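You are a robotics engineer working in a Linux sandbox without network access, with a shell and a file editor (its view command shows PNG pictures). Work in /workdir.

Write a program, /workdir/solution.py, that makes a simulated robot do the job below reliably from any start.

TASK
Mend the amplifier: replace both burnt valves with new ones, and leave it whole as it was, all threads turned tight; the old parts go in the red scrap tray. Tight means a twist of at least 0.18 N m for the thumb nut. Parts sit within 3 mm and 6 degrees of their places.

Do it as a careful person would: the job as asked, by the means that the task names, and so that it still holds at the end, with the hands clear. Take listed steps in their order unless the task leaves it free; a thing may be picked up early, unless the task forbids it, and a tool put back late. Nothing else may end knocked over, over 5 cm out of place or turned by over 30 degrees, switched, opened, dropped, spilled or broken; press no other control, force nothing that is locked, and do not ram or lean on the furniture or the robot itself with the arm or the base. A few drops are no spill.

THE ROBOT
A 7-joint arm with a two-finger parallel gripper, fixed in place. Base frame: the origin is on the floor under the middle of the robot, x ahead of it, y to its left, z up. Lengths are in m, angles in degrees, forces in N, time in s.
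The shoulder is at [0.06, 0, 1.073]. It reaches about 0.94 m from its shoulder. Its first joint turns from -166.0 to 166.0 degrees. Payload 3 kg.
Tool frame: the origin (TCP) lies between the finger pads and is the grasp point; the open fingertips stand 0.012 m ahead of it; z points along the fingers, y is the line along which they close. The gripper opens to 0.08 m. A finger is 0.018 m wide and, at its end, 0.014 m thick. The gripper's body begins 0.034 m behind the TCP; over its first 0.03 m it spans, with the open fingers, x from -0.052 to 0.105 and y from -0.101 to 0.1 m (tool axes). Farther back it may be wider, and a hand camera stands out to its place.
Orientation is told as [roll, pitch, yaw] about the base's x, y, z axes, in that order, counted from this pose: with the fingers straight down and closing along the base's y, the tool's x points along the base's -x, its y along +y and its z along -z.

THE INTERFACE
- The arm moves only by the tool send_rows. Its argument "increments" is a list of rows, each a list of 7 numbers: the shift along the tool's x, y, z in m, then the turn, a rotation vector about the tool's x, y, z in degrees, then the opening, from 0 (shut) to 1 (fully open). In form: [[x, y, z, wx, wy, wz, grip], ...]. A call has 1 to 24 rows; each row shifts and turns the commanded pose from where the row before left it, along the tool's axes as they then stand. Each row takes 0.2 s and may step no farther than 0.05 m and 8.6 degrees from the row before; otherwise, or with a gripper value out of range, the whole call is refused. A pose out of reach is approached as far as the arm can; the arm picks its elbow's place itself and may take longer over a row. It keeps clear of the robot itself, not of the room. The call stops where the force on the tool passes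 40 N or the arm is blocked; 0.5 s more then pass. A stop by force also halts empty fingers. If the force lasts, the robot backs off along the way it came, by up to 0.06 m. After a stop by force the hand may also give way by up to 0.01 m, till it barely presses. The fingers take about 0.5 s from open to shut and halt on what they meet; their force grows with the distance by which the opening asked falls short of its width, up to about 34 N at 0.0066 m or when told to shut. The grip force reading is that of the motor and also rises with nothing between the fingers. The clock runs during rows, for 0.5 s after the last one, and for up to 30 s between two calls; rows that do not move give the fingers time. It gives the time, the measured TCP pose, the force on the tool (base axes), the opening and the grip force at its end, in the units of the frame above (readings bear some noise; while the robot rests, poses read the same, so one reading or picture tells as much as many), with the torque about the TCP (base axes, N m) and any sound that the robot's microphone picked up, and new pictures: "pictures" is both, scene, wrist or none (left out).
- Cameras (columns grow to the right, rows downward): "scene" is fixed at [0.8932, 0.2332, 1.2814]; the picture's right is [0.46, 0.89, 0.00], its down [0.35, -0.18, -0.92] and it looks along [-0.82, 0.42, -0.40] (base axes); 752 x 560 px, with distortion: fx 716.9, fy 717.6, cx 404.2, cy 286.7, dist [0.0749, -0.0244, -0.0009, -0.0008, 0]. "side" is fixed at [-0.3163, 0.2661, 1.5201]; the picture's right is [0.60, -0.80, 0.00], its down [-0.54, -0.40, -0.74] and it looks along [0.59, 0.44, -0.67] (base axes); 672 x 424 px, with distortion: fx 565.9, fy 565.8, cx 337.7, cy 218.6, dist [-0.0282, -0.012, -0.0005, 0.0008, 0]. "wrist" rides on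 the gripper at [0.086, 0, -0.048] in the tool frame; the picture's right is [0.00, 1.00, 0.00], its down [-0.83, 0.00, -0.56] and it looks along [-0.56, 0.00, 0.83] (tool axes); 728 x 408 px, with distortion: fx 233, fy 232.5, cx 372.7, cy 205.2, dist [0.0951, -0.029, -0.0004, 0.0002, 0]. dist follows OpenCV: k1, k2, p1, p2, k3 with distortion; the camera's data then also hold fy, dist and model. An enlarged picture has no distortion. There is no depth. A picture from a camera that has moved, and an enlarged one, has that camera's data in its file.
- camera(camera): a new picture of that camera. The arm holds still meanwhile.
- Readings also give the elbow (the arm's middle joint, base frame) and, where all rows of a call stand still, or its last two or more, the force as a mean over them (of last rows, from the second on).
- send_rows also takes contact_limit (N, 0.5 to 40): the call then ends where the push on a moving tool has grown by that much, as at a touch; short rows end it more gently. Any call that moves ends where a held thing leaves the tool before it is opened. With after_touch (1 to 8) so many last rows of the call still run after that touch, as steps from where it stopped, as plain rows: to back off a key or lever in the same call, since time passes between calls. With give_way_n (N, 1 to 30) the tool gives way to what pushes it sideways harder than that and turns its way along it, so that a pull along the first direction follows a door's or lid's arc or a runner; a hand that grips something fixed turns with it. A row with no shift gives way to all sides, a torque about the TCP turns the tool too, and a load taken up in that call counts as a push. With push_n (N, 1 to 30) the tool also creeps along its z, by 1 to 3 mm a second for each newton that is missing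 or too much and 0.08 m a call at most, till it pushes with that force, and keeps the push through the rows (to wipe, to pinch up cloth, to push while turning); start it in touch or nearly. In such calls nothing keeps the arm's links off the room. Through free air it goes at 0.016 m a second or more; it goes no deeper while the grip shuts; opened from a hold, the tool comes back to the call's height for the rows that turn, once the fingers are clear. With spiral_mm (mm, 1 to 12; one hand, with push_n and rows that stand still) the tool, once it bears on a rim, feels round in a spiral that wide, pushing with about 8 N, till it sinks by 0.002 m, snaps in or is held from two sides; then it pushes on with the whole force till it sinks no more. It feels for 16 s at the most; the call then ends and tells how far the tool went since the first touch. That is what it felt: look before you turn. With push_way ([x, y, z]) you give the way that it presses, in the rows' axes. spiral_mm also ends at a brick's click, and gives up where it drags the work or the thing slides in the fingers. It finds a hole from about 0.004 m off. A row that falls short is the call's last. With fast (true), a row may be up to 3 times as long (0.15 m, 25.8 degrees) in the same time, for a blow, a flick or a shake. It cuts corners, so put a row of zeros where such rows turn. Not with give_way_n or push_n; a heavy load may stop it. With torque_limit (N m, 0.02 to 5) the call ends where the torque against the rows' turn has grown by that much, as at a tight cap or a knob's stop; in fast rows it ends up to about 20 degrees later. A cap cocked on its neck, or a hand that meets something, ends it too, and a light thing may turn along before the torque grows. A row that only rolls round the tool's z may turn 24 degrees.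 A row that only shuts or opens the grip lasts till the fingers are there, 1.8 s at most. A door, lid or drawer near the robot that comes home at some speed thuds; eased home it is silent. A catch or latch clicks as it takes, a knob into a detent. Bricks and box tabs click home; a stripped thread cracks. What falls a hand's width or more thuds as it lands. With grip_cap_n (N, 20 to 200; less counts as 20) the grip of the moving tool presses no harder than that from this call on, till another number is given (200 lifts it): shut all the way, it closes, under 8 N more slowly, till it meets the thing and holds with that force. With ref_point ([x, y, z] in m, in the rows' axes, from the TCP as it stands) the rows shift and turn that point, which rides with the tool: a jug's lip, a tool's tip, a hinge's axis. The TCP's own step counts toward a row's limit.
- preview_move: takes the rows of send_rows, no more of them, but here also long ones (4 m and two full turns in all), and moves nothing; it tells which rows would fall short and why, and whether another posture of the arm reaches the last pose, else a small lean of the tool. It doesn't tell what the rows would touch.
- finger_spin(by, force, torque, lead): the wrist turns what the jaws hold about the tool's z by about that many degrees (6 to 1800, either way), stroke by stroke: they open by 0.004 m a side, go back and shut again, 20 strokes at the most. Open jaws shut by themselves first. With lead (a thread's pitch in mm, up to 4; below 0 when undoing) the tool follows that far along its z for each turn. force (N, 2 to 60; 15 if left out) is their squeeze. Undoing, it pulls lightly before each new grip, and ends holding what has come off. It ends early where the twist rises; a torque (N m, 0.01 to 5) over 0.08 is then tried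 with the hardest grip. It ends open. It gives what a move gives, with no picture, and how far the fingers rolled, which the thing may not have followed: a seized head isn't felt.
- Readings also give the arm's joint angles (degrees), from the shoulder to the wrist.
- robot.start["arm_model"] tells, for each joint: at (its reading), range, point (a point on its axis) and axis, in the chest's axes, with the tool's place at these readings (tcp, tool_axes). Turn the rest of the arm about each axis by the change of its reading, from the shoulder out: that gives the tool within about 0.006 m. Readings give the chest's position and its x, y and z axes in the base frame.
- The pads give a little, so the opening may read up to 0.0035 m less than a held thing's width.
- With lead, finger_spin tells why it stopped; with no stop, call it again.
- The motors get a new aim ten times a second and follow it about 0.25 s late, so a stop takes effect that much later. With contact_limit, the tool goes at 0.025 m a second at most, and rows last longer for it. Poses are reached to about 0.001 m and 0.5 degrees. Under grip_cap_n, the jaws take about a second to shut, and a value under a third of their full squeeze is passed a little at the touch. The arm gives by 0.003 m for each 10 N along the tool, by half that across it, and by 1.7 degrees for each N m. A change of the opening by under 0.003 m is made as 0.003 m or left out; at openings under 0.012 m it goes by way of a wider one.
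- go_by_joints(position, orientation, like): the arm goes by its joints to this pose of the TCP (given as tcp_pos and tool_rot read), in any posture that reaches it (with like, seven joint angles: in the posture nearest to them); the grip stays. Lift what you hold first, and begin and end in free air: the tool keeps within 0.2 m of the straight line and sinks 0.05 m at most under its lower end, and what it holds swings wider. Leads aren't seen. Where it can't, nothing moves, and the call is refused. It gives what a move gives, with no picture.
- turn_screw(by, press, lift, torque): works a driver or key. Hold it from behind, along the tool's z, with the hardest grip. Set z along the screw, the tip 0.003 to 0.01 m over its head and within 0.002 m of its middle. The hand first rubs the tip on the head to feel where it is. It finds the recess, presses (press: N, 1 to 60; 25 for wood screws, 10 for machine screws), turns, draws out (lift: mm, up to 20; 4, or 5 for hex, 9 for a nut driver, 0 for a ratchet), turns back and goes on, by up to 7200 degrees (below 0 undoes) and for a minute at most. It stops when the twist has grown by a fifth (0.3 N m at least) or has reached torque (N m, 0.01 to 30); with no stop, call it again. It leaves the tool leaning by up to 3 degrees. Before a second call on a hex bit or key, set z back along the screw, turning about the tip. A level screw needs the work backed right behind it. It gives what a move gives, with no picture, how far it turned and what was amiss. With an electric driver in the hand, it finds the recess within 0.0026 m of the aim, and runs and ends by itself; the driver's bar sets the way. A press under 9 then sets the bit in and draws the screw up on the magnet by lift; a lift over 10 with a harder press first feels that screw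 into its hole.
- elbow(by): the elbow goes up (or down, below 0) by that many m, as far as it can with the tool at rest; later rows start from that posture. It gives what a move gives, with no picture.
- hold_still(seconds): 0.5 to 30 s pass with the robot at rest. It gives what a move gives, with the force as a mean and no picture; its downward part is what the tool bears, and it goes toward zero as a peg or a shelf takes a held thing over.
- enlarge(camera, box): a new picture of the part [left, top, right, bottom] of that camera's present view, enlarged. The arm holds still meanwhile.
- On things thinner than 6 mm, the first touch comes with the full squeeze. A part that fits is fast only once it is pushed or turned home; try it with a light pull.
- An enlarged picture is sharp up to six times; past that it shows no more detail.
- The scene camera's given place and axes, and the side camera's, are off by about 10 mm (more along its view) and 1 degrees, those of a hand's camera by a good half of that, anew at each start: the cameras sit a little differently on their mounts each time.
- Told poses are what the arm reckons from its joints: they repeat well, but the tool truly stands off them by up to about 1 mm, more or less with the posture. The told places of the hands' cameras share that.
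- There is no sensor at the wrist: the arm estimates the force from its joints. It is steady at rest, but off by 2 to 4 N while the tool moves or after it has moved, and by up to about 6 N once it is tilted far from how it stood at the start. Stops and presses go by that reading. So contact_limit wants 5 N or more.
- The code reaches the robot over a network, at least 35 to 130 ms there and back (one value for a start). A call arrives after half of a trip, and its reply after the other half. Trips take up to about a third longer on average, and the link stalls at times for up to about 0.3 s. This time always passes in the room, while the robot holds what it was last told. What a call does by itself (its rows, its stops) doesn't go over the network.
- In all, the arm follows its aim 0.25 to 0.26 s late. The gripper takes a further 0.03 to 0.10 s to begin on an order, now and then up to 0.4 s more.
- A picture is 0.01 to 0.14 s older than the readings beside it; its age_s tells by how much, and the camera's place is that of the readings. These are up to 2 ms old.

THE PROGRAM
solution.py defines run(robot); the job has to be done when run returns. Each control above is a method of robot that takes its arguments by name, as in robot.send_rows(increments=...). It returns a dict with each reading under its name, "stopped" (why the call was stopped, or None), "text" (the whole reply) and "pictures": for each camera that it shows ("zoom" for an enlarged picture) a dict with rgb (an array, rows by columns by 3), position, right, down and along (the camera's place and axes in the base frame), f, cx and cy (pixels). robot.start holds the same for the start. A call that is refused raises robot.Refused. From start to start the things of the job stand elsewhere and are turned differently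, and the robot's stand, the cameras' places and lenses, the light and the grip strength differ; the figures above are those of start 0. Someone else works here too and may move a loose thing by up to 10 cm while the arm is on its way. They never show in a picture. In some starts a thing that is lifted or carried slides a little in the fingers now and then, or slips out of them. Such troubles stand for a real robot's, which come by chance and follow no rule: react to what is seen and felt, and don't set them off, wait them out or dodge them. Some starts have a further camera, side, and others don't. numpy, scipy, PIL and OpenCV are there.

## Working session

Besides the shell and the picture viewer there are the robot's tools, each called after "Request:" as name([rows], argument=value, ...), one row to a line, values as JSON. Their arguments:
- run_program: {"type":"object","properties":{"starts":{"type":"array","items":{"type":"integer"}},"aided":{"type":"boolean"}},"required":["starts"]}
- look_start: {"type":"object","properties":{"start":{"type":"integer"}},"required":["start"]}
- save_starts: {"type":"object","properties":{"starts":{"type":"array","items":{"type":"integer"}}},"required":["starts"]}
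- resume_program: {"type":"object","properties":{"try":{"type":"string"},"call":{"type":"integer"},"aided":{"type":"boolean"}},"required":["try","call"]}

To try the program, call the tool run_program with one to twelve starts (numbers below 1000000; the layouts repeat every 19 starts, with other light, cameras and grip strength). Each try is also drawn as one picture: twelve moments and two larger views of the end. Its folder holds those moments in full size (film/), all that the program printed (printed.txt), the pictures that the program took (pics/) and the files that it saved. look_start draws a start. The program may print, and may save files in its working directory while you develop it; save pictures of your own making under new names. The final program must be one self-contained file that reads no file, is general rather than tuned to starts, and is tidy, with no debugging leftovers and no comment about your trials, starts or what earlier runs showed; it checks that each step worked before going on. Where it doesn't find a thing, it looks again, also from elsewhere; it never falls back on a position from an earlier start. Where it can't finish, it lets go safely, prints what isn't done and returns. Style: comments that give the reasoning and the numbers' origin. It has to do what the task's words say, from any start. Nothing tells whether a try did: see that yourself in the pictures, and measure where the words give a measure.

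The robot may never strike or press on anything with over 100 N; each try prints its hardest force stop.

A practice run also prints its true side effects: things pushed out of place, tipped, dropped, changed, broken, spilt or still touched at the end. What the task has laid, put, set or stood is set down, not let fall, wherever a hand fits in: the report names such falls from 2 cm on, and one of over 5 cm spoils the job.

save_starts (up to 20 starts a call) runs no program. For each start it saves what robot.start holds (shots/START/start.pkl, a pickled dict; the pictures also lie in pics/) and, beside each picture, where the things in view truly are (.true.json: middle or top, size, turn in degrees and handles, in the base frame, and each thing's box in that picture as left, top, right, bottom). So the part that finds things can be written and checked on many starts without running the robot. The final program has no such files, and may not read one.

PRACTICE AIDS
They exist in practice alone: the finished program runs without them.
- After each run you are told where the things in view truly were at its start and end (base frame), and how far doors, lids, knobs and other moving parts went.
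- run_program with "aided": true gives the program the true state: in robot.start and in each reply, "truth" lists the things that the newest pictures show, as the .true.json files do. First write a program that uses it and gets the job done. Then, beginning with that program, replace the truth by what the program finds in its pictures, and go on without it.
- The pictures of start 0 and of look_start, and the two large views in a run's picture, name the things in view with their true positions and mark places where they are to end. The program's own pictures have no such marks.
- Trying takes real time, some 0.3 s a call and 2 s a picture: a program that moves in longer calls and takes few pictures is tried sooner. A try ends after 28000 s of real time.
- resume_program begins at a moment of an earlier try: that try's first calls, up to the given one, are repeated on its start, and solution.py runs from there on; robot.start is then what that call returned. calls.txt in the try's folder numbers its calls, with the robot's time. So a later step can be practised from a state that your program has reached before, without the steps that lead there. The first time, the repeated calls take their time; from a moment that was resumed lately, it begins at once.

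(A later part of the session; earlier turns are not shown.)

```bash
cd /workdir/dev; cat p30_vision.py; cat p40_things.py
```

```text
# ---------------------------------------------------------------------------------------------
# Seeing: colour classes and templates find a thing, its edges in several views then measure it.
# ---------------------------------------------------------------------------------------------

class View:
    """A picture. mount is the camera's error (shift and turn in its own axes), shared by reference."""

    def __init__(self, picture, mount=None):
        self.picture = picture
        self.rgb = picture["rgb"].astype(np.float32)
        axes = np.stack([picture["right"], picture["down"], picture["along"]], 1)
        self.told = np.array(picture["position"], float), Rotation.from_matrix(axes).as_matrix()
        self.mount = np.zeros(6) if mount is None else mount
        self.f = np.array([picture["f"], picture.get("fy", picture["f"])])
        self.centre = np.array([picture["cx"], picture["cy"]])
        self.dist = picture.get("dist")
        self.open = np.ones(self.rgb.shape[:2], np.uint8)

    def without(self, bodies, border):
        """The same view, blind where these convex bodies (sets of points) and a border round them are."""
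        view = copy.copy(self)
        view.open = self.open.copy()
        for body in bodies:
            hull = cv2.convexHull(self.project(body).astype(np.int32))
            cv2.fillConvexPoly(view.open, hull, 0)
            cv2.polylines(view.open, [hull], True, 0, int(1 + 2 * border * self.scale(body.mean(0))))
        return view

    def pose(self, extra=0.0):
        error = self.mount + extra
        return chain(self.told, (error[:3], from_rotvec(error[3:])))

    def project(self, points, extra=0.0):
        p = local(self.pose(extra), points)
        xy = np.clip(p[..., :2] / np.maximum(p[..., 2:], 1e-3), -4, 4)
        if self.dist is not None:
            k1, k2, p1, p2, k3 = self.dist
            x, y = xy[..., 0], xy[..., 1]
            r2 = np.minimum(x * x + y * y, 3.3)         # the lens model holds only inside the picture
            xy = xy * (1 + k1 * r2 + k2 * r2 ** 2 + k3 * r2 ** 3)[..., None] + np.stack(
                [2 * p1 * x * y + p2 * (r2 + 2 * x * x), p1 * (r2 + 2 * y * y) + 2 * p2 * x * y], -1)
        return self.centre + self.f * xy

    def scale(self, point):
        """Pixels to the metre at a point's distance."""
        return self.f[0] / max(local(self.pose(), point)[2], 0.03)

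    def hit(self, pixel, z):
        """Where a pixel's ray meets the level z."""
        xy = (np.asarray(pixel, float) - self.centre) / self.f
        if self.dist is not None:
            xy = cv2.undistortPoints(xy.reshape(1, 1, 2), np.eye(3), np.array(self.dist))[0, 0]
        eye, axes = self.pose()
        ray = axes @ [*xy, 1.0]
        return eye + ray * (z - eye[2]) / min(ray[2], -1e-3)

    def read(self, pixels, image=None):
        """Colours at a 2-d array of pixels, and whether the scene is in view there."""
        u, v = pixels.astype(np.float32).transpose(2, 0, 1)
        image = self.rgb if image is None else image
        return (cv2.remap(image, u, v, cv2.INTER_LINEAR, borderMode=cv2.BORDER_REPLICATE),
                cv2.remap(self.open, u, v, cv2.INTER_NEAREST) > 0)

    def read_plane(self, points):
        """Like read, for a grid of points; smoothed to the grid's spacing to take out the grain."""
        pixels = self.project(points)
        spacing = np.median(np.linalg.norm(np.diff(pixels, axis=1), axis=-1))
        return self.read(pixels, cv2.GaussianBlur(self.rgb, (0, 0), max(0.5, 0.4 * spacing)))

    def sees(self, points, solids, margin=-0.0005):
        """Whether the line of sight to each point misses the solids."""
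        toward = unit(self.pose()[0] - points)
        steps = np.concatenate([np.arange(0.003, 0.04, 0.003), np.arange(0.04, 0.16, 0.008)])
        return nearest(solids, points[:, None] + steps[:, None] * toward[:, None]).min(1) > margin


def plane(pose, x_range, y_range, z, cell):
    """A level grid of points in a pose's frame; rows run along its y, columns along its x."""
    x, y = np.meshgrid(np.arange(*x_range, cell), np.arange(*y_range, cell))
    return place(pose, np.stack([x, y, np.full_like(x, z)], -1))


def ramp(value, zero, one):
    return np.clip((value - zero) / (one - zero), 0, 1).astype(np.float32)


class Colours:
    """Soft colour classes. They rest on ratios of the channels, which the light hardly changes.

    Typical (log red/green, log green/blue): grey (0, 0), bench wood (0.21, 0.32), the bar
    (0.35, 0.2), brass (0.19, 0.64), the tray (0.76, 0.07); a camera's cast shifts them by 0.06.
    """

    def __init__(self, rgb, seen=True):
        logs = np.log(rgb + 8.0)
        rg, gb = logs[..., 0] - logs[..., 1], logs[..., 1] - logs[..., 2]
        warmth, hue, self.light = rg + gb, rg - gb, logs.mean(-1)
        woody = seen & (warmth > 0.25) & (warmth < 0.8) & (hue > -0.28) & (hue < 0.0)
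        wood_warmth, wood_hue, self.wood_light = (
            np.median(v[woody]) if woody.sum() > 50 else default
            for v, default in ((warmth, 0.53), (hue, -0.11), (self.light, np.median(self.light))))
        self.seen = seen
        hue, warmth = hue - wood_hue, warmth / wood_warmth
        self.red = ramp(hue, 0.35, 0.55) * ramp(gb, 0.4, 0.3) * seen
        self.brown = ramp(hue, 0.08, 0.18) * ramp(hue, 0.6, 0.45) * ramp(warmth, 0.3, 0.5) * ramp(warmth, 2.1, 1.7) * seen
        self.brass = ramp(hue, -0.06, -0.18) * ramp(warmth, 0.45, 0.65) * seen
        self.wood = ramp(warmth, 0.45, 0.7) * ramp(np.abs(hue), 0.26, 0.16) * ramp(warmth, 2.0, 1.7) * seen
        self.grey = ramp(np.abs(warmth), 0.75, 0.45) * seen
        self.dark = ramp(self.light - self.wood_light, -0.35, -0.8) * seen
        self.pale = self.grey * ramp(self.light - self.wood_light, -0.2, 0.1)


def search(points, cell, radius, score, yaws, count=1, apart=0.02):
    """The best places of a pattern on a grid, as (score, point, yaw against the grid's x).

    score(mean, yaw) rates all places at once; mean(image, shape) averages an image over the part of
    the pattern for which shape(x, y) is true.
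    """
    n = int(radius / cell)
    x, y = np.meshgrid(np.arange(-n, n + 1) * cell, np.arange(-n, n + 1) * cell)
    best, best_yaw = np.full(points.shape[:2], -np.inf), np.zeros(points.shape[:2])
    for yaw in yaws:
        c, s = direction(yaw)[:2]

        def mean(image, shape):
            kernel = shape(c * x + s * y, c * y - s * x).astype(np.float32)
            return cv2.filter2D(np.float32(image), -1, kernel / kernel.sum(), borderType=cv2.BORDER_CONSTANT)

        rated = score(mean, yaw)
        best_yaw[rated > best] = yaw
        best = np.maximum(best, rated)
    best[:n], best[-n:], best[:, :n], best[:, -n:] = [-np.inf] * 4      # the pattern juts out there
    found = []
    for _ in range(count):
        at = np.unravel_index(np.argmax(best), best.shape)
        found.append((best[at], points[at], best_yaw[at]))
        best[np.linalg.norm(points - points[at], axis=-1) < apart] = -np.inf
    return found


def within(x0, x1, y0, y1):
    return lambda x, y: (x >= x0) & (x <= x1) & (y >= y0) & (y <= y1)


def around(r0, r1, x0=0.0):
    return lambda x, y: (np.hypot(x - x0, y) >= r0) & (np.hypot(x - x0, y) <= r1)


# How the inside of an outline differs from its surroundings, in the logarithms of red, green and
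# blue (None: in any way). Those whose weights sum to zero are blind to shadows.
DARKER, GREYER = np.array([-0.5, -0.5, -0.5]), np.array([-2.0, 0.0, 2.0])
REDDER, YELLOWER = np.array([1.0, -1.0, 0.0]), np.array([0.5, 0.8, -0.6])


def trace(view, pose, outlines, solids, spacing, extra=0.0):
    """The parts of a thing's outlines that a view shows, one outline at a time.

    Yields points (thing's frame), their pixels, the outward normals there, and the contrast.
    """
    for loop, contrast, *keep in outlines(local(pose, view.pose(extra)[0])):
        points = subdivide(loop, spacing)
        pixels = view.project(place(pose, points), extra)
        tangent = unit(np.roll(pixels, -1, 0) - np.roll(pixels, 1, 0))
        normal = tangent[:, ::-1] * [1, -1] * np.sign(cv2.contourArea(np.float32(pixels), True))
        use = np.sum(tangent * np.roll(tangent, 1, 0), 1) > 0.9         # corners have no normal
        use &= keep[0](points) if keep else True
        use &= view.read(pixels[None])[1][0] & view.sees(place(pose, points), solids)
        if use.any():
            yield points[use], pixels[use], normal[use], contrast


def hunt(views, outlines, pose, spread, solids):
    """Try many poses round a rough one, ever closer, for the most contrast across the outlines."""
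    draws = np.random.default_rng(0).normal(size=(1000, 6))
    for width, shrink in ((0.003, 1.0), (0.002, 0.5), (0.001, 0.25), (0.0005, 0.1)):
        tries = np.vstack([np.zeros(6), draws * spread * shrink])
        p, R = pose[0] + tries[:, :3], from_rotvec(tries[:, 3:]) @ pose[1]
        score = np.zeros(len(tries))
        for view in views:
            size = max(1.0, width * view.scale(pose[0]))
            image = np.log(cv2.GaussianBlur(view.rgb, (0, 0), size / 2) + 20)
            for points, _, normal, contrast in trace(view, pose, outlines, solids, 0.003):
                pixels = view.project(p[:, None] + points @ R.transpose(0, 2, 1))
                (inside, seen), (outside, also) = (view.read(pixels + k * normal, image) for k in (-size, size))
                step = np.linalg.norm(inside - outside, axis=2) if contrast is None else (inside - outside) @ contrast
                score += np.where(seen & also, np.clip(step, -0.3, 0.8), 0.2).sum(1)
        pose = p[np.argmax(score)], R[np.argmax(score)]
    return pose


def find_edges(view, pose, outlines, reach, solids, extra):
    """Look across a thing's outlines for the picture's edges, up to reach to either side.

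    Returns the outlines' points (thing's frame), their normals and edges (pixels), and weights.
    """
    scale = view.scale(pose[0])
    half = max(3.0, reach * scale)
    offsets = np.linspace(-half, half, 2 * int(min(half * 2, 20)) + 1)
    image = np.log(cv2.GaussianBlur(view.rgb, (0, 0), max(0.8, half / 12)) + 20)
    columns = [(np.zeros((0, 3)), np.zeros((0, 2)), np.zeros((0, 2)), np.zeros(0))]
    for points, pixels, normal, contrast in trace(view, pose, outlines, solids, max(0.0012, 4 / scale), extra):
        colours, seen = view.read(pixels[:, None] + offsets[:, None] * normal[:, None], image)
        inward = -np.gradient(colours, offsets, axis=1)
        strength = np.linalg.norm(inward, axis=2) if contrast is None else inward @ contrast
        peak = np.where((strength[:, 1:-1] >= strength[:, :-2]) & (strength[:, 1:-1] > strength[:, 2:]),
                        (strength * np.exp(-0.7 * (offsets / half) ** 2))[:, 1:-1], 0)
        at = peak.argmax(1) + 1
        a, b, c = (strength[np.arange(len(at)), at + k] for k in (-1, 0, 1))
        fraction = np.clip(0.5 * (a - c) / np.minimum(a - 2 * b + c, -1e-6), -1, 1)
        edge = pixels + (offsets[at] + fraction * (offsets[1] - offsets[0]))[:, None] * normal
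        # An edge counts fully from a step of about a fifth of the local brightness on.
        weight = ramp(peak.max(1) * max(1.2, half / 12) * 2.5, 0.03, 0.2)
        columns.append([column[seen.all(1)] for column in (points, normal, edge, weight)])
    return [np.concatenate(column) for column in zip(*columns)]


def fit(views, outlines, pose, spread, reaches, solids=(), calibrate=False):
    """Move a thing's pose till its outlines lie on the edges in all views.

    spread says how far the pose may be off (shift along and turn about the base's axes). Each
    view may shift by 0.3 mm and 0.05 degrees of its own, for the arm's posture errors; with
    calibrate, the hand camera's mount error (6 mm, 0.6 degrees by the data sheet) is solved too.
    Returns the pose and the share of the outlines that found their edge.
    """
    mount = [0.006] * 3 + [0.6] * 3 if calibrate else [1e-7] * 6
    own = [slice(12 + 6 * k, 18 + 6 * k) for k in range(len(views))]
    x, first, share = np.zeros(own[-1].stop), pose, 0.0
    for reach in reaches:
        # While the mount is still unknown, each view has to find its edges by itself.
        slack = reach if calibrate and reach > 0.002 else 0.0003
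        sigma = np.concatenate([spread, mount] + [[slack] * 3 + [0.05] * 3] * len(views))
        edges = [find_edges(view, pose, outlines, reach, solids, x[6:12] + x[part])
                 for view, part in zip(views, own)]
        for tolerance in np.geomspace(reach, reach / 5, 5):
            normal_matrix, gradient = np.eye(len(x)), x / sigma
            good, total = 0.0, 0
            for view, part, (points, normal, edge, weight) in zip(views, own, edges):
                camera, world = view.pose(x[6:12] + x[part]), place(pose, points)
                seen = local(camera, world)
                miss = np.sum((view.project(world, x[6:12] + x[part]) - edge) * normal, 1) * seen[:, 2] / view.f[0]
                slope = np.column_stack([normal, -np.sum(normal * seen[:, :2], 1) / seen[:, 2]])
                pull = slope @ camera[1].T
                J = np.zeros((len(points), len(x)))
                J[:, :6] = np.hstack([pull, np.radians(np.cross(world - pose[0], pull))])
                J[:, 6:12] = J[:, part] = np.hstack([-slope, np.radians(np.cross(slope, seen))])
                J *= sigma
                # Neighbouring points share their errors, so each counts as a loose measurement.
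                w = weight / (1 + (miss / tolerance) ** 2) ** 2 / max(0.0005, 2 * tolerance) ** 2
                normal_matrix += J.T @ (w[:, None] * J)
                gradient += J.T @ (w * miss)
                good += np.sum(np.sqrt(weight) * (np.abs(miss) < np.maximum(0.0005, seen[:, 2] / view.f[0])))
                total += len(points)
            x -= sigma * np.linalg.solve(normal_matrix, gradient)
            pose, share = (first[0] + x[:3], from_rotvec(x[3:6]) @ first[1]), good / max(total, 30)
    if calibrate:
        views[0].mount += x[6:12]
    return pose, share


# ---------------------------------------------------------------------------------------------
# The things of the job, each in a frame of its own. Sizes were measured in enlarged pictures.
# ---------------------------------------------------------------------------------------------

BENCH_GUESS = 0.74      # the usual height of a workbench; the pictures then measure it
ORIGIN = np.zeros(3), np.eye(3)

# Amplifier: origin on the bench under the stud, x along the bar, y away from the front panel.
DECK, SOCKET_TOP, POST_TOP, STUD_TOP = 0.054, 0.060, 0.130, 0.150
SOCKET_X = (-0.038, 0.038)
DECK_FRONT, DECK_BACK, DECK_HALF = -0.038, 0.122, 0.150
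ARROW_TIP, ARROW_BASE, ARROW_HALF, ARROW_TOP = -0.0187, -0.0276, 0.005, 0.0546
# Bar and nut: origin in the middle of the underside.
BAR_HALF, BAR_THICKNESS, BAR_HOLE = (0.056, 0.016), 0.008, 0.0102
NUT_RADIUS, NUT_HEIGHT, NUT_NECK, NUT_FACE = 0.013, 0.015, 0.005, 0.0124
< truncated lines 276-289 >
...urn place(pose, [x, 0.0, z]), pose[1]


def amp_solids(pose):
    return [box(pose, [-DECK_HALF, DECK_FRONT, 0], [DECK_HALF, DECK_BACK, DECK]),
            box(pose, [-0.125, -0.056, 0.010], [0.045, DECK_FRONT, 0.040]),         # knobs
            box(pose, [-0.131, 0.074, DECK], [-0.068, 0.102, 0.106]),               # transformers: core, bells
            box(pose, [-0.126, 0.060, DECK], [-0.074, 0.116, 0.100]),
            box(pose, [0.059, 0.073, DECK], [0.139, 0.103, 0.120]),
            box(pose, [0.066, 0.056, DECK], [0.133, 0.120, 0.112]),
            cylinder(pose, 0.018, DECK, 0.106, 0.022, 0.092), cylinder(pose, 0.013, DECK, 0.105, -0.030, 0.095),
            cylinder(pose, 0.0052, DECK, POST_TOP), cylinder(pose, 0.0025, DECK, STUD_TOP),
            *[cylinder(pose, BASE_RADIUS, DECK, SOCKET_TOP, x) for x in SOCKET_X]]


def bar_solids(pose):
    return [box(pose, [-BAR_HALF[0], -BAR_HALF[1], 0], [*BAR_HALF, BAR_THICKNESS])]


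def nut_solids(pose):
    return [cylinder(pose, NUT_RADIUS, NUT_NECK, NUT_HEIGHT), cylinder(pose, 0.008, 0, NUT_NECK)]


def valve_solids(pose):
    return [cylinder(pose, BASE_RADIUS, 0, BASE_HEIGHT), capsule(pose, GLASS_RADIUS, BASE_HEIGHT, DOME_CENTRE),
            cylinder(pose, PINS_RADIUS, -SPIGOT_LENGTH, 0)]


def holder_solids(pose):
    return [box(pose, [-HOLDER_HALF[0], -HOLDER_HALF[1], 0], [*HOLDER_HALF, HOLDER_HEIGHT])]


def tray_solids(pose):
    x, y = TRAY_HALF
    outside = box(pose, [-x, -y, 0], [x, y, TRAY_HEIGHT])
    inside = box(pose, [TRAY_WALL - x, TRAY_WALL - y, TRAY_FLOOR], [x - TRAY_WALL, y - TRAY_WALL, 1.0])
    return [lambda points: np.maximum(outside(points), -inside(points))]


def card_face(pose):
    return pose[0], pose[1] @ rot_x(-CARD_LEAN)


def card_solids(pose):
    return [box(card_face(pose), [-CARD_WIDTH, 0, -0.01], [0, 0.15, CARD_LENGTH])]


SOLIDS = dict(amp=amp_solids, bar=bar_solids, nut=nut_solids, old=valve_solids, new=valve_solids,
              holder=holder_solids, tray=tray_solids, card=card_solids)


def kind(name):
    return name.split()[0]


def prism(loop, height):
    return np.vstack([loop, loop + height * UP])


VALVE_SKIN = np.vstack([ring(r, z, count=12) for r, z in (
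    (0.004, -SPIGOT_LENGTH), (PINS_RADIUS, -PINS_LENGTH), (BASE_RADIUS, 0), (BASE_RADIUS, 0.01),
    (BASE_RADIUS, BASE_HEIGHT), (GLASS_RADIUS, 0.033), (GLASS_RADIUS, 0.045), (GLASS_RADIUS, DOME_CENTRE),
    (0.010, VALVE_TOP - 0.004), (0.003, VALVE_TOP))])
SKINS = dict(old=VALVE_SKIN, new=VALVE_SKIN, nut=prism(ring(NUT_RADIUS, 0, count=12), NUT_HEIGHT),
             bar=prism(subdivide(rounded_rectangle(*BAR_HALF, 0.002, 0), 0.008), BAR_THICKNESS),
             holder=prism(subdivide(rounded_rectangle(*HOLDER_HALF, 0.001, 0), 0.008), HOLDER_HEIGHT))


def deck_outlines(eye):
    arrows = [(np.array([[x, ARROW_TIP, ARROW_TOP], [x - ARROW_HALF, ARROW_BASE, ARROW_TOP],
                         [x + ARROW_HALF, ARROW_BASE, ARROW_TOP]]), REDDER) for x in SOCKET_X]
    deck = rounded_rectangle(DECK_HALF, (DECK_BACK - DECK_FRONT) / 2, 0.001, DECK) + [0, (DECK_BACK + DECK_FRONT) / 2, 0]
    return arrows + [(deck, None, lambda p: p[:, 1] < 0.04)]


def bar_outlines(eye):
    body = prism(rounded_rectangle(*BAR_HALF, 0.006, 0.0), BAR_THICKNESS)

    def near_rim(x):        # the far rim has the hole's own brown wall beside it, and no contrast
        return lambda p: np.sum((p - [x, 0, 0])[:, :2] * unit(eye - [x, 0, 0])[:2], 1) > -0.001

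    return [(silhouette(body, eye), None)] + [(ring(BAR_HOLE, BAR_THICKNESS, x), None, near_rim(x)) for x in SOCKET_X]


def nut_outlines(eye):
    return [(ring(NUT_FACE, NUT_HEIGHT), YELLOWER), (ring(0.0032, NUT_HEIGHT), -YELLOWER)]


def whole_amp_outlines(eye):
    """The amplifier with its bar and nut on."""
    outlines = deck_outlines(eye)
    for part, z in ((bar_outlines, POST_TOP), (nut_outlines, POST_TOP + BAR_THICKNESS)):
        for loop, contrast, *keep in part(eye - z * UP):
            outlines.append((loop + z * UP, contrast, *keep))
    return outlines


def assembled_solids(pose):
    valves = [valve_solids(lifted(pose, SOCKET_TOP, x)) for x in SOCKET_X]
    return (amp_solids(pose) + valves[0] + valves[1] + bar_solids(lifted(pose, POST_TOP))
            + nut_solids(lifted(pose, POST_TOP + BAR_THICKNESS)))


def valve_outlines(eye):
    """The black base and spigot. The glass hardly shows, and its dome is a mirror."""
    base = silhouette(prism(ring(BASE_RADIUS, 0.0), BASE_HEIGHT), eye)
    spigot = silhouette(np.vstack([ring(0.004, 0.0), ring(0.004, 0.002 - SPIGOT_LENGTH),
                                   ring(0.002, -SPIGOT_LENGTH)]), eye)
    return [(base, DARKER), (spigot, DARKER, lambda p: (p[:, 2] < -0.007) & (eye[2] < 0.04))]


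def upright_outlines(eye):
    """A standing valve. Seen this steeply, its base mirrors the wood, but its shoulder stays grey."""
    toward = unit(eye[:2])
    base = silhouette(prism(ring(BASE_RADIUS, 0.0), BASE_HEIGHT), eye)
    return [(ring(BASE_RADIUS, BASE_HEIGHT), GREYER, lambda p: p[:, :2] @ toward > -0.006),
            (base, DARKER, lambda p: p[:, 2] < BASE_HEIGHT / 2)]


def find_mark(view, pose, solids):
    """How clearly the white mark shows at each degree round a valve's base; NaN where it can't be seen.

    The mark is 12 degrees wide. Blue sets it off best from the black base and the wood that it mirrors.
    """
    points = place(pose, np.stack([ring(BASE_RADIUS, z, count=360) for z in np.linspace(0.005, 0.015, 7)]))
    colours, seen = view.read(view.project(points))
    seen &= view.sees(points.reshape(-1, 3), solids, margin=0.001).reshape(seen.shape)
    seen &= np.abs(wrap(np.arange(360) - heading(local(pose, view.pose()[0])))) < 75
    blue = np.sum(np.log(colours[..., 2] + 20) * seen, 0) / np.where(seen.sum(0) >= 3, seen.sum(0), np.nan)

    def mean(first, last):
        return np.mean([np.roll(blue, -k) for k in range(first, last + 1)], 0)

    return mean(-6, 6) - np.maximum(mean(-15, -9), mean(9, 15))


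def holder_outlines(eye):
    top = rounded_rectangle(*HOLDER_HALF, 0.0005, HOLDER_HEIGHT)
    return [(top, None)] + [(ring(HOLDER_HOLE, HOLDER_HEIGHT, x), DARKER) for x in HOLE_X]


def tray_outlines(eye):
    return [(silhouette(prism(rounded_rectangle(*TRAY_HALF, 0.012, 0.0), TRAY_HEIGHT), eye), REDDER)]


def card_outlines(eye):
    corners = [[0, 0, 0], [0, 0, CARD_LENGTH], [-CARD_WIDTH, 0, CARD_LENGTH], [-CARD_WIDTH, 0, 0]]
    return [(place(card_face(ORIGIN), corners), GREYER, lambda p: p[:, 2] < 0.05)]


def frame_round(half_x, half_y, gap, width):
    inner = within(-half_x - gap, half_x + gap, -half_y - gap, half_y + gap)
    outer = within(-half_x - gap - width, half_x + gap + width, -half_y - gap - width, half_y + gap + width)
    return lambda x, y: outer(x, y) & ~inner(x, y)


def amp_pattern(colours):
    """Its two red arrows on the grey deck."""
    def arrow(x0, r0, r1):
        return lambda x, y: around(r0, r1, x0)(x, y - (ARROW_TIP + 2 * ARROW_BASE) / 3)

    return lambda mean, yaw: np.minimum(*(mean(colours.red, arrow(x, 0, 0.003)) - mean(colours.red, arrow(x, 0.008, 0.012))
                                          for x in SOCKET_X))


def bar_pattern(colours):
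    """A brown strip with a hole at either end."""
    def holes(x, y):
        return np.hypot(np.abs(x) - SOCKET_X[1], y) < 0.007

    def body(x, y):
        return (within(-0.053, 0.053, -0.014, 0.014)(x, y) & (np.hypot(x, y) > 0.018)
                & (np.hypot(np.abs(x) - SOCKET_X[1], y) > 0.011))

    rim = frame_round(*BAR_HALF, 0.006, 0.008)
    return lambda mean, yaw: mean(colours.brown, body) - mean(colours.brown, rim) - mean(colours.brown, holes) / 2


def nut_pattern(colours):
    return lambda mean, yaw: mean(colours.brass, around(0.004, 0.011)) - mean(colours.brass, around(0.018, 0.026))


def tray_pattern(colours):
    inside, rim = frame_round(*TRAY_HALF, -0.016, 0.014), frame_round(*TRAY_HALF, 0.003, 0.014)
    return lambda mean, yaw: mean(colours.red, inside) - mean(colours.red, rim)


def burnt_pattern(colours):
    """A lying old valve: a black base, brown glass and a dome gone white."""
    black, brown = colours.grey * colours.dark, (1 - colours.grey) * (1 - colours.red) * colours.seen
    return lambda mean, yaw: np.minimum.reduce([mean(black, within(0.002, 0.018, -0.010, 0.010)),
                                                mean(brown, within(0.026, 0.054, -0.009, 0.009)),
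                                                mean(colours.grey * (1 - black), within(0.063, 0.070, -0.006, 0.006))])


def valve_pattern(colours):
    """A lying new valve: a black base and a darkish core, with little of the kind round them."""
    stuff = (1 - colours.wood) * (1 - colours.brown) * (1 - colours.red) * (1 - colours.pale) * colours.seen
    black = colours.grey * colours.dark
    rim = frame_round(0.040, BASE_RADIUS, 0.005, 0.008)

    def score(mean, yaw):
        body = np.minimum(mean(black, within(0.002, 0.018, -0.012, 0.012)), mean(stuff, within(0.022, 0.064, -0.008, 0.008)))
        return body - mean(stuff, lambda x, y: rim(x - 0.030, y))
    return score


def holder_pattern(colours):
    """Wood on wood: it shows by its straight edges and its two holes, dark or with a valve in them."""
    gy, gx = np.gradient(cv2.GaussianBlur(colours.light, (0, 0), 0.7))
    strength, normal = ramp(np.hypot(gx, gy), 0.015, 0.06) * colours.seen, np.arctan2(gy, gx)
    light = np.clip(colours.light - colours.wood_light, -0.7, 0.3)
    x1, y1 = HOLDER_HALF

    def score(mean, yaw):
        ends = strength * np.cos(2 * (normal - np.radians(yaw)))
        edges = (mean(ends, lambda x, y: within(x1 - 0.002, x1 + 0.002, -y1, y1)(np.abs(x), y))
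                 - 2 * mean(ends, lambda x, y: within(-x1, x1, y1 - 0.002, y1 + 0.002)(x, np.abs(y)))) / 3
        holes = [mean(light, around(0.014, 0.020, x)) - mean(light, around(0, 0.009, x)) for x in HOLE_X]
        return (edges + sum(np.clip(hole, 0, 0.4) for hole in holes)) * mean(colours.wood, within(-x1, x1, -y1, y1))
    return score


def card_pattern(colours):
    """The right end of its foot: white behind, bench in front and beside."""
    white = colours.grey * (1 - colours.dark)
    return lambda mean, yaw: (np.minimum(mean(white, within(-0.06, -0.002, 0.002, 0.012)), mean(white, within(-0.012, -0.002, 0.002, 0.03)))
                              - mean(white, within(-0.06, 0.0, -0.014, -0.002)) - mean(white, within(0.004, 0.024, -0.01, 0.012)))


LYING = rot_y(90.0)     # a valve on its side, dome toward x
# For each kind: pattern, its height over the thing's foot, its radius, the yaws to try, outlines.
LOOKS = dict(amp=(amp_pattern, ARROW_TOP, 0.06, range(-45, 46, 3), deck_outlines),
             bar=(bar_pattern, BAR_THICKNESS, 0.08, range(0, 180, 6), bar_outlines),
             nut=(nut_pattern, NUT_HEIGHT, 0.03, [0], nut_outlines),
             tray=(tray_pattern, TRAY_HEIGHT, 0.135, range(0, 180, 5), tray_outlines),
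             holder=(holder_pattern, HOLDER_HEIGHT, 0.076, range(0, 180, 3), holder_outlines),
             card=(card_pattern, 0.0, 0.065, range(-9, 10, 3), card_outlines),
             new=(valve_pattern, BASE_RADIUS, 0.09, range(0, 360, 8), valve_outlines),
             old=(burnt_pattern, BASE_RADIUS, 0.09, range(0, 360, 8), valve_outlines))


def spot(sort, view, ground, half, solids=(), count=1):
    """Likely poses of a kind of thing that rests on the level pose ground, within half of its origin."""
    pattern, height, radius, yaws, _ = LOOKS[sort]
    cell = 0.002 if sort != "tray" else 0.003
    reach_x, reach_y = np.broadcast_to(half, 2) + radius
    points = plane(ground, (-reach_x, reach_x), (-reach_y, reach_y), height, cell)
    rgb, seen = view.read_plane(points)
    if solids:
        coarse = points[::3, ::3]
        visible = view.sees(coarse.reshape(-1, 3) + 0.002 * UP, solids).reshape(coarse.shape[:2])
        seen &= np.kron(visible, np.ones((3, 3), bool))[:seen.shape[0], :seen.shape[1]]
    found = []
    for score, point, yaw in search(points, cell, radius, pattern(Colours(rgb, seen)), yaws, count):
        R = ground[1] @ rot_z(yaw)
        found.append((score, (point, R @ LYING) if sort in ("new", "old") else (point - height * UP, R)))
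    return found


def spot_tray(view):
    """Rough place of the largest red patch that is as large as the tray, or None."""
    red = cv2.morphologyEx(np.uint8(Colours(cv2.blur(view.rgb, (3, 3)), view.open > 0).red > 0.5),
                           cv2.MORPH_OPEN, np.ones((3, 3), np.uint8))
    count, _, stats, centres = cv2.connectedComponentsWithStats(red)
    for k in sorted(range(1, count), key=lambda k: -stats[k, cv2.CC_STAT_AREA]):
        point = view.hit(centres[k], BENCH_GUESS + TRAY_HEIGHT / 2)
        area = stats[k, cv2.CC_STAT_AREA] * (local(view.pose(), point)[2] / view.f[0]) ** 2
        if 0.002 < area < 0.05 and np.hypot(*point[:2]) < 1.1:
            return point
    return None


def spot_amp(view, near, shoulder):
    """Rough pose of the amplifier, from the bar on top of it; its front faces the robot."""
    score, (p, R) = spot("bar", view, (near * [1, 1, 0] + (BENCH_GUESS + POST_TOP) * UP, np.eye(3)), 0.47)[0]
    if score < 0.55:
        return None
    return p - POST_TOP * UP, R if R[:, 1] @ (p - shoulder) > 0 else R @ rot_z(180)


def map_bench(views, ground, solids):
    """Returns the y of the bench's front edge, and a solid for all that is not bare bench behind it.

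    What the known solids hide in every view counts as bare; what no view covers, as taken.
    """
    cell, corner = 0.005, np.array([-0.40, -0.45])
    points = plane(ground, (corner[0], 0.75), (corner[1], 0.35), 0.0, cell)
    bare, hidden, covered = (np.zeros(points.shape[:2], bool) for _ in range(3))
    for view in views:
        colours = Colours(*view.read_plane(points))
        visible = view.sees(points.reshape(-1, 3), solids, margin=0.005).reshape(bare.shape)
        bare |= visible & (colours.wood > 0.5)
        covered |= visible & colours.seen
        hidden |= ~visible
    taken = ndimage.binary_opening(~bare & (covered | ~hidden), np.ones((2, 2)))
    taken |= ndimage.binary_closing(taken, np.ones((5, 5)))
    # The floor and the bench's legs can have its colour, but only in loose patches and narrow tongues.
    parts, _ = ndimage.label(~taken)
    row, column = np.int32(-corner[::-1] / cell)
    taken = parts != parts[row, column]
    edge = int(np.median(np.argmin(taken[:, column - 30:column + 40], axis=0)))
    taken[:edge + 2] = False
    apart = cell * (ndimage.distance_transform_edt(~taken) - ndimage.distance_transform_edt(taken) + taken - 0.5)

    def distance(points):
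        p = local(ground, points)
        at = np.moveaxis((p[..., 1::-1] - corner[::-1]) / cell, -1, 0)
        beside = ndimage.map_coordinates(apart, at, order=1, mode="nearest")
        return overshoot(np.stack([beside, p[..., 2] - CLUTTER_HEIGHT], -1))
    return corner[1] + cell * edge, distance
```

```bash
cd /workdir/dev; cat p10_geom.py p15_shapes.py p20_arm.py p25_hand.py
```

```text
import contextlib
import copy
import functools
from collections import namedtuple

import cv2
import numpy as np
from scipy import ndimage, spatial
from scipy.spatial.transform import Rotation

UP = np.array([0.0, 0.0, 1.0])
FINGERS_DOWN = np.diag([-1.0, 1.0, -1.0])      # the tool's axes at roll = pitch = yaw = 0


class GiveUp(Exception):
    """A step failed for good; the message says what was wrong."""


class NoRoom(Exception):
    """A step can't be done as things stand; another one may have to come first."""


class Mishap(Exception):
    """A step failed in a way that a fresh look at the named thing and another try may mend."""

    def __init__(self, name, message):
        super().__init__(f"{name}: {message}")
        self.name = name


# ---------------------------------------------------------------------------------------------
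# Geometry. Lengths are in m, angles in degrees. A pose is a pair (position, rotation matrix).
# ---------------------------------------------------------------------------------------------

def unit(v):
    v = np.asarray(v, float)
    return v / np.maximum(np.linalg.norm(v, axis=-1, keepdims=True), 1e-12)


def turn(axis, angle):
    return Rotation.from_rotvec(np.multiply.outer(angle, unit(axis)), degrees=True).as_matrix()


def rot_x(angle):
    return turn([1, 0, 0], angle)


def rot_y(angle):
    return turn([0, 1, 0], angle)


def rot_z(angle):
    return turn(UP, angle)


def rotvec(R):
    return Rotation.from_matrix(R).as_rotvec(degrees=True)


def from_rotvec(w):
    return Rotation.from_rotvec(w, degrees=True).as_matrix()


def wrap(angle, centre=0.0):
    return (angle - centre + 180.0) % 360.0 - 180.0 + centre


def heading(v):
    return np.degrees(np.arctan2(v[..., 1], v[..., 0]))


def direction(yaw, pitch=0.0):
    yaw, pitch = np.radians(yaw), np.radians(pitch)
    return np.array([np.cos(yaw) * np.cos(pitch), np.sin(yaw) * np.cos(pitch), np.sin(pitch)])


def angle_between(a, b):
    return np.degrees(np.arccos(np.clip(np.sum(unit(a) * unit(b), -1), -1, 1)))


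def swing(a, b):
    """The smallest rotation that takes the direction a to b."""
    return turn(np.cross(a, b), angle_between(a, b))


def down(yaw):
    """The tool pointing straight down; its camera sits on the side opposite to the yaw."""
    return rot_z(yaw) @ FINGERS_DOWN


def lean_and_twist(R):
    """Split a tool rotation into a lean from straight down (rotation vector) and a yaw."""
    lean = unit(np.cross(-UP, R[..., 2])) * angle_between(-UP, R[..., 2])[..., None]
    return lean, heading(-(from_rotvec(-lean) @ R)[..., 0])


def place(pose, points):
    """Points given in a pose's own frame, in the frame that the pose is given in."""
    return pose[0] + np.asarray(points, float) @ pose[1].T


def local(pose, points):
    return (np.asarray(points, float) - pose[0]) @ pose[1]


def chain(a, b):
    return place(a, b[0]), a[1] @ b[1]


def inverse(pose):
    return -pose[0] @ pose[1], pose[1].T


def ring(radius, z, x=0.0, y=0.0, count=48):
    a = np.linspace(0, 2 * np.pi, count, endpoint=False)
    return np.stack([x + radius * np.cos(a), y + radius * np.sin(a), np.full(count, z)], 1)


def rounded_rectangle(half_x, half_y, radius, z):
    corner = ring(radius, z, count=24)
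    return np.vstack([np.roll(corner, -6 * k, 0)[:7] + [sx * (half_x - radius), sy * (half_y - radius), 0]
                      for k, (sx, sy) in enumerate([(1, 1), (-1, 1), (-1, -1), (1, -1)])])


def subdivide(loop, spacing):
    """Evenly spaced points round a closed loop."""
    closed = np.vstack([loop, loop[:1]])
    along = np.concatenate([[0], np.cumsum(np.linalg.norm(np.diff(closed, axis=0), axis=1))])
    at = np.linspace(0, along[-1], max(8, int(along[-1] / spacing)), endpoint=False)
    return np.stack([np.interp(at, along, closed[:, k]) for k in range(3)], 1)


def silhouette(points, eye):
    """The loop that bounds a convex body, given by points of its surface, as seen from eye."""
    seen = (points - eye) @ swing(UP, points.mean(0) - eye)
    flat = (seen[:, :2] / seen[:, 2:]).astype(np.float32)
    return points[cv2.convexHull(1000 * flat, returnPoints=False)[:, 0]]


# Solids are functions that give the signed distance of points (base frame) from them.

def overshoot(excess):
    return np.linalg.norm(np.maximum(excess, 0), axis=-1) + np.minimum(excess.max(-1), 0)


def box(pose, low, high):
    middle, half = np.add(high, low) / 2, np.subtract(high, low) / 2
    return lambda points: overshoot(np.abs(local(pose, points) - middle) - half)


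def cylinder(pose, radius, low, high, x=0.0, y=0.0):
    def distance(points):
        p = local(pose, points) - [x, y, (low + high) / 2]
        return overshoot(np.stack([np.hypot(p[..., 0], p[..., 1]) - radius,
                                   np.abs(p[..., 2]) - (high - low) / 2], -1))
    return distance


def capsule(pose, radius, low, high):
    def distance(points):
        p = local(pose, points)
        return np.linalg.norm(p - np.clip(p, [0, 0, low], [0, 0, high]), axis=-1) - radius
    return distance


def nearest(solids, points):
    distance = np.full(np.shape(points)[:-1], np.inf)
    for solid in solids:
        distance = np.minimum(distance, solid(points))
    return distance


# ---------------------------------------------------------------------------------------------
# The arm: kinematics from the robot's own model, and straight moves made of rows.
# ---------------------------------------------------------------------------------------------

class Kinematics:
    def __init__(self, start):
        model = start["arm_model"]
        chest, axes = np.array(start["chest position"]), np.array(start["chest axes"]).T
        self.at = np.array(model["at"], float)
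        self.low, self.high = np.array(model["range"], float).T
        self.points = chest + np.array(model["point"]) @ axes.T
        self.axes = unit(np.array(model["axis"]) @ axes.T)
        self.tcp = chest + axes @ model["tcp"]
        self.tool = Rotation.from_matrix(axes @ np.array(model["tool_axes"]).T).as_matrix()
        self.shoulder = self.points[0]

    def forward(self, q):
        """Tool poses, and each joint's point and axis, for many sets of joint angles."""
        R, t = np.tile(np.eye(3), (len(q), 1, 1)), np.zeros((len(q), 3))
        points, axes = [], []
        for j in range(7):
            points.append(R @ self.points[j] + t)
            axes.append(R @ self.axes[j])
            R = R @ turn(self.axes[j], q[:, j] - self.at[j])
            t = points[-1] - R @ self.points[j]
        return R @ self.tcp + t, R @ self.tool, np.stack(points, 1), np.stack(axes, 1)

    def azimuth(self, p):
        return heading(p - self.shoulder)

    def easiest_twist(self, p):
        """The tool's yaw at which joint 7 is in the middle of its range."""
        return self.azimuth(p) - (self.low[6] + self.high[6]) / 2

    def solve(self, p, R, twist=None):
        """Elbow-up joint angles for many poses, and which poses are reached with some reserve.

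        Joint 7 undoes the yaw against the reach; twist, a yaw that is not wrapped, tells its winding.
        """
        p, R = np.reshape(p, (-1, 3)), np.reshape(R, (-1, 3, 3))
        wrist = p - 0.2 * R[..., 2]
        twist = wrap(lean_and_twist(R)[1], self.easiest_twist(wrist)) if twist is None else twist
        rest = np.tile([0.0, 25.0, 0.0, 100.0, 0.0, 55.0, 0.0], (len(p), 1))
        rest[:, 0], rest[:, 6] = self.azimuth(wrist), self.azimuth(wrist) - twist
        low, high = self.low + 8.0, self.high - 8.0
        low[3] = ELBOW_STRAIGHTEST
        q = np.clip(rest, low, high)
        for step in range(40):
            tcp, tool, points, axes = self.forward(q)
            error = np.hstack([p - tcp, 0.2 * np.radians(rotvec(R @ tool.transpose(0, 2, 1)))])
            J = np.concatenate([np.cross(axes, tcp[:, None] - points), 0.2 * axes], 2)
            JT = J.transpose(0, 2, 1)
            inverse = J @ np.linalg.inv(JT @ J + 1e-4 * np.eye(6))
            # Early on, the spare freedom is used to keep the elbow up (joint 3 near zero).
            wish = np.radians(rest - q) * [0, 0, 0.3 * (step < 20), 0, 0, 0, 0]
            move = wish + np.einsum("nij,nj->ni", inverse,
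                                    error - np.einsum("nij,nj->ni", JT, wish))
            move *= np.minimum(1.0, 0.35 / np.abs(move).max(1, keepdims=True).clip(1e-9))
            q = np.clip(q + np.degrees(move), low, high)
        return q, np.linalg.norm(error, axis=1) < 0.001


ELBOW_STRAIGHTEST = 38.0    # the arm is stretched out at 27 degrees; this leaves it about 3 mm
FULL_OPENING = 0.08


class Arm:
    def __init__(self, robot):
        self.robot = robot
        self.kin = Kinematics(robot.start)
        self.asked_opening = robot.start["opening"]
        self.note(robot.start)

    def note(self, reply):
        self.reply = reply
        self.p = np.array(reply["tcp_pos"], float)
        self.R = Rotation.from_euler("xyz", reply["tool_rot"], degrees=True).as_matrix() @ FINGERS_DOWN
        self.q = np.array(reply["joint angles"], float)
        self.force = np.array(reply["wrist_force"], float)
        self.opening = reply["opening"]
        return reply

    def send(self, steps, **options):
        """Send rows of six numbers, with the present grip. Returns why they stopped, if they did."""
        rows = [[*map(float, step), float(np.clip(self.asked_opening / FULL_OPENING, 0, 1))] for step in steps]
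        for first in range(0, len(rows), 24):
            reply = self.note(self.robot.send_rows(increments=rows[first:first + 24], **options))
            if reply["stopped"]:
                return reply["stopped"]
            if "out of reach" in reply["text"]:
                return "out of reach"
        return None

    def set_opening(self, opening, **options):
        self.asked_opening = opening
        return self.send([np.zeros(6)], **options)

    def station(self, p, R, q):
        """A pose as seven numbers that can be blended: place, lean, and the yaw as joint 7 is wound."""
        lean, twist = lean_and_twist(R)
        return np.array([*p, *lean, wrap(twist, self.kin.azimuth(p) - q[6])])

    def here(self):
        return self.station(self.p, self.R, self.q)

    def path(self, stations, step, angle=7.5):
        """Close poses along straight legs from here on: their places, rotations and yaws."""
        blend = [self.here()]
        for station in stations:
            leg = station - blend[-1]
            count = max(np.linalg.norm(leg[:3]) / step, (np.linalg.norm(leg[3:6]) + abs(leg[6])) / angle)
            blend += list(np.linspace(blend[-1], station, int(np.ceil(count)) + 1)[1:])
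        blend = np.array(blend)
        return blend[:, :3], from_rotvec(blend[:, 3:6]) @ down(blend[:, 6]), blend[:, 6]

    def go(self, stations, step, **options):
        p, R, _ = self.path(stations, step)
        steps = [[*R[k].T @ (p[k + 1] - p[k]), *rotvec(R[k].T @ R[k + 1])] for k in range(len(p) - 1)]
        return self.send(steps, **options)

    def move(self, p, R=None, step=0.035, **options):
        """A short, straight move."""
        return self.go([self.station(p, self.R if R is None else R, self.q)], step, **options)

    def shift(self, by, step=0.002, **options):
        """Shift the commanded pose (base axes). Unlike move, this keeps up a push or a pull."""
        count = int(max(1, np.ceil(np.linalg.norm(by) / step - 1e-6)))
        return self.send([np.concatenate([self.R.T @ by / count, np.zeros(3)])] * count, **options)


# ---------------------------------------------------------------------------------------------
# The hand's shape in the tool frame: the data sheet's figures, the rest measured in side views.
# ---------------------------------------------------------------------------------------------

FINGERTIP = 0.012                       # ahead of the TCP
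PAD_HALF_WIDTH, PAD_THICKNESS = 0.009, 0.0145
WRIST_CAMERA = np.array([0.086, 0.0, -0.048])


def skin(sections, spacing):
    """Points on a body given by its rectangular sections (z, x low, x high, y low, y high)."""
    sections = np.array(sections, float)
    levels = np.concatenate([np.linspace(a, b, int(np.ceil(np.abs(b - a)[0] / spacing)) + 1)
                             for a, b in zip(sections, sections[1:])])
    points = []
    for k, (z, x0, x1, y0, y1) in enumerate(levels):
        xs, ys = (np.linspace(a, b, int(np.ceil((b - a) / spacing)) + 1) for a, b in ((x0, x1), (y0, y1)))
        points += [(x, y, z) for x in xs for y in ys if k == 0 or x in (x0, x1) or y in (y0, y1)]
    return np.unique(np.round(points, 5), axis=0)


FINGER = np.vstack([
    skin([(FINGERTIP, -0.009, 0.009, 0, PAD_THICKNESS), (-0.006, -0.009, 0.009, 0, 0.015)], 0.005),
    skin([(-0.006, -0.009, 0.009, 0, 0.015), (-0.024, -0.0105, 0.0105, 0.007, 0.0265),
          (-0.034, -0.0105, 0.0105, 0.012, 0.0265)], 0.011)])
HAND_BODY = np.vstack([
    skin([(-0.034, -0.019, 0.019, -0.101, 0.101), (-0.045, -0.023, 0.023, -0.104, 0.104)], 0.012),
    skin([(-0.045, -0.023, 0.023, -0.104, 0.104), (-0.125, -0.030, 0.030, -0.104, 0.104)], 0.027),
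    skin([(-0.045, -0.053, -0.029, -0.018, 0.018), (-0.086, -0.053, -0.029, -0.018, 0.018)], 0.012),
    skin([(-0.047, 0.084, 0.097, -0.016, 0.016), (-0.072, 0.072, 0.114, -0.016, 0.016),     # camera
          (-0.088, 0.045, 0.100, -0.016, 0.016), (-0.102, 0.02, 0.05, -0.008, 0.008)], 0.012),
    *[ring(0.048, z, count=16) for z in (-0.100, -0.125, -0.150, -0.175)],                  # flange
    *[ring(0.056, z, count=16) for z in (-0.190, -0.215, -0.240, -0.265, -0.290)],          # the last motor
    *[ring(0.028, z, 0.0, y, 8) for z in (-0.120, -0.150) for y in (-0.072, 0.072)]])       # its lugs
LINK_RADIUS = 0.062


def finger_points(opening):
    one = FINGER + [0, opening / 2, 0]
    return np.stack([one, one * [1, -1, 1]])
```

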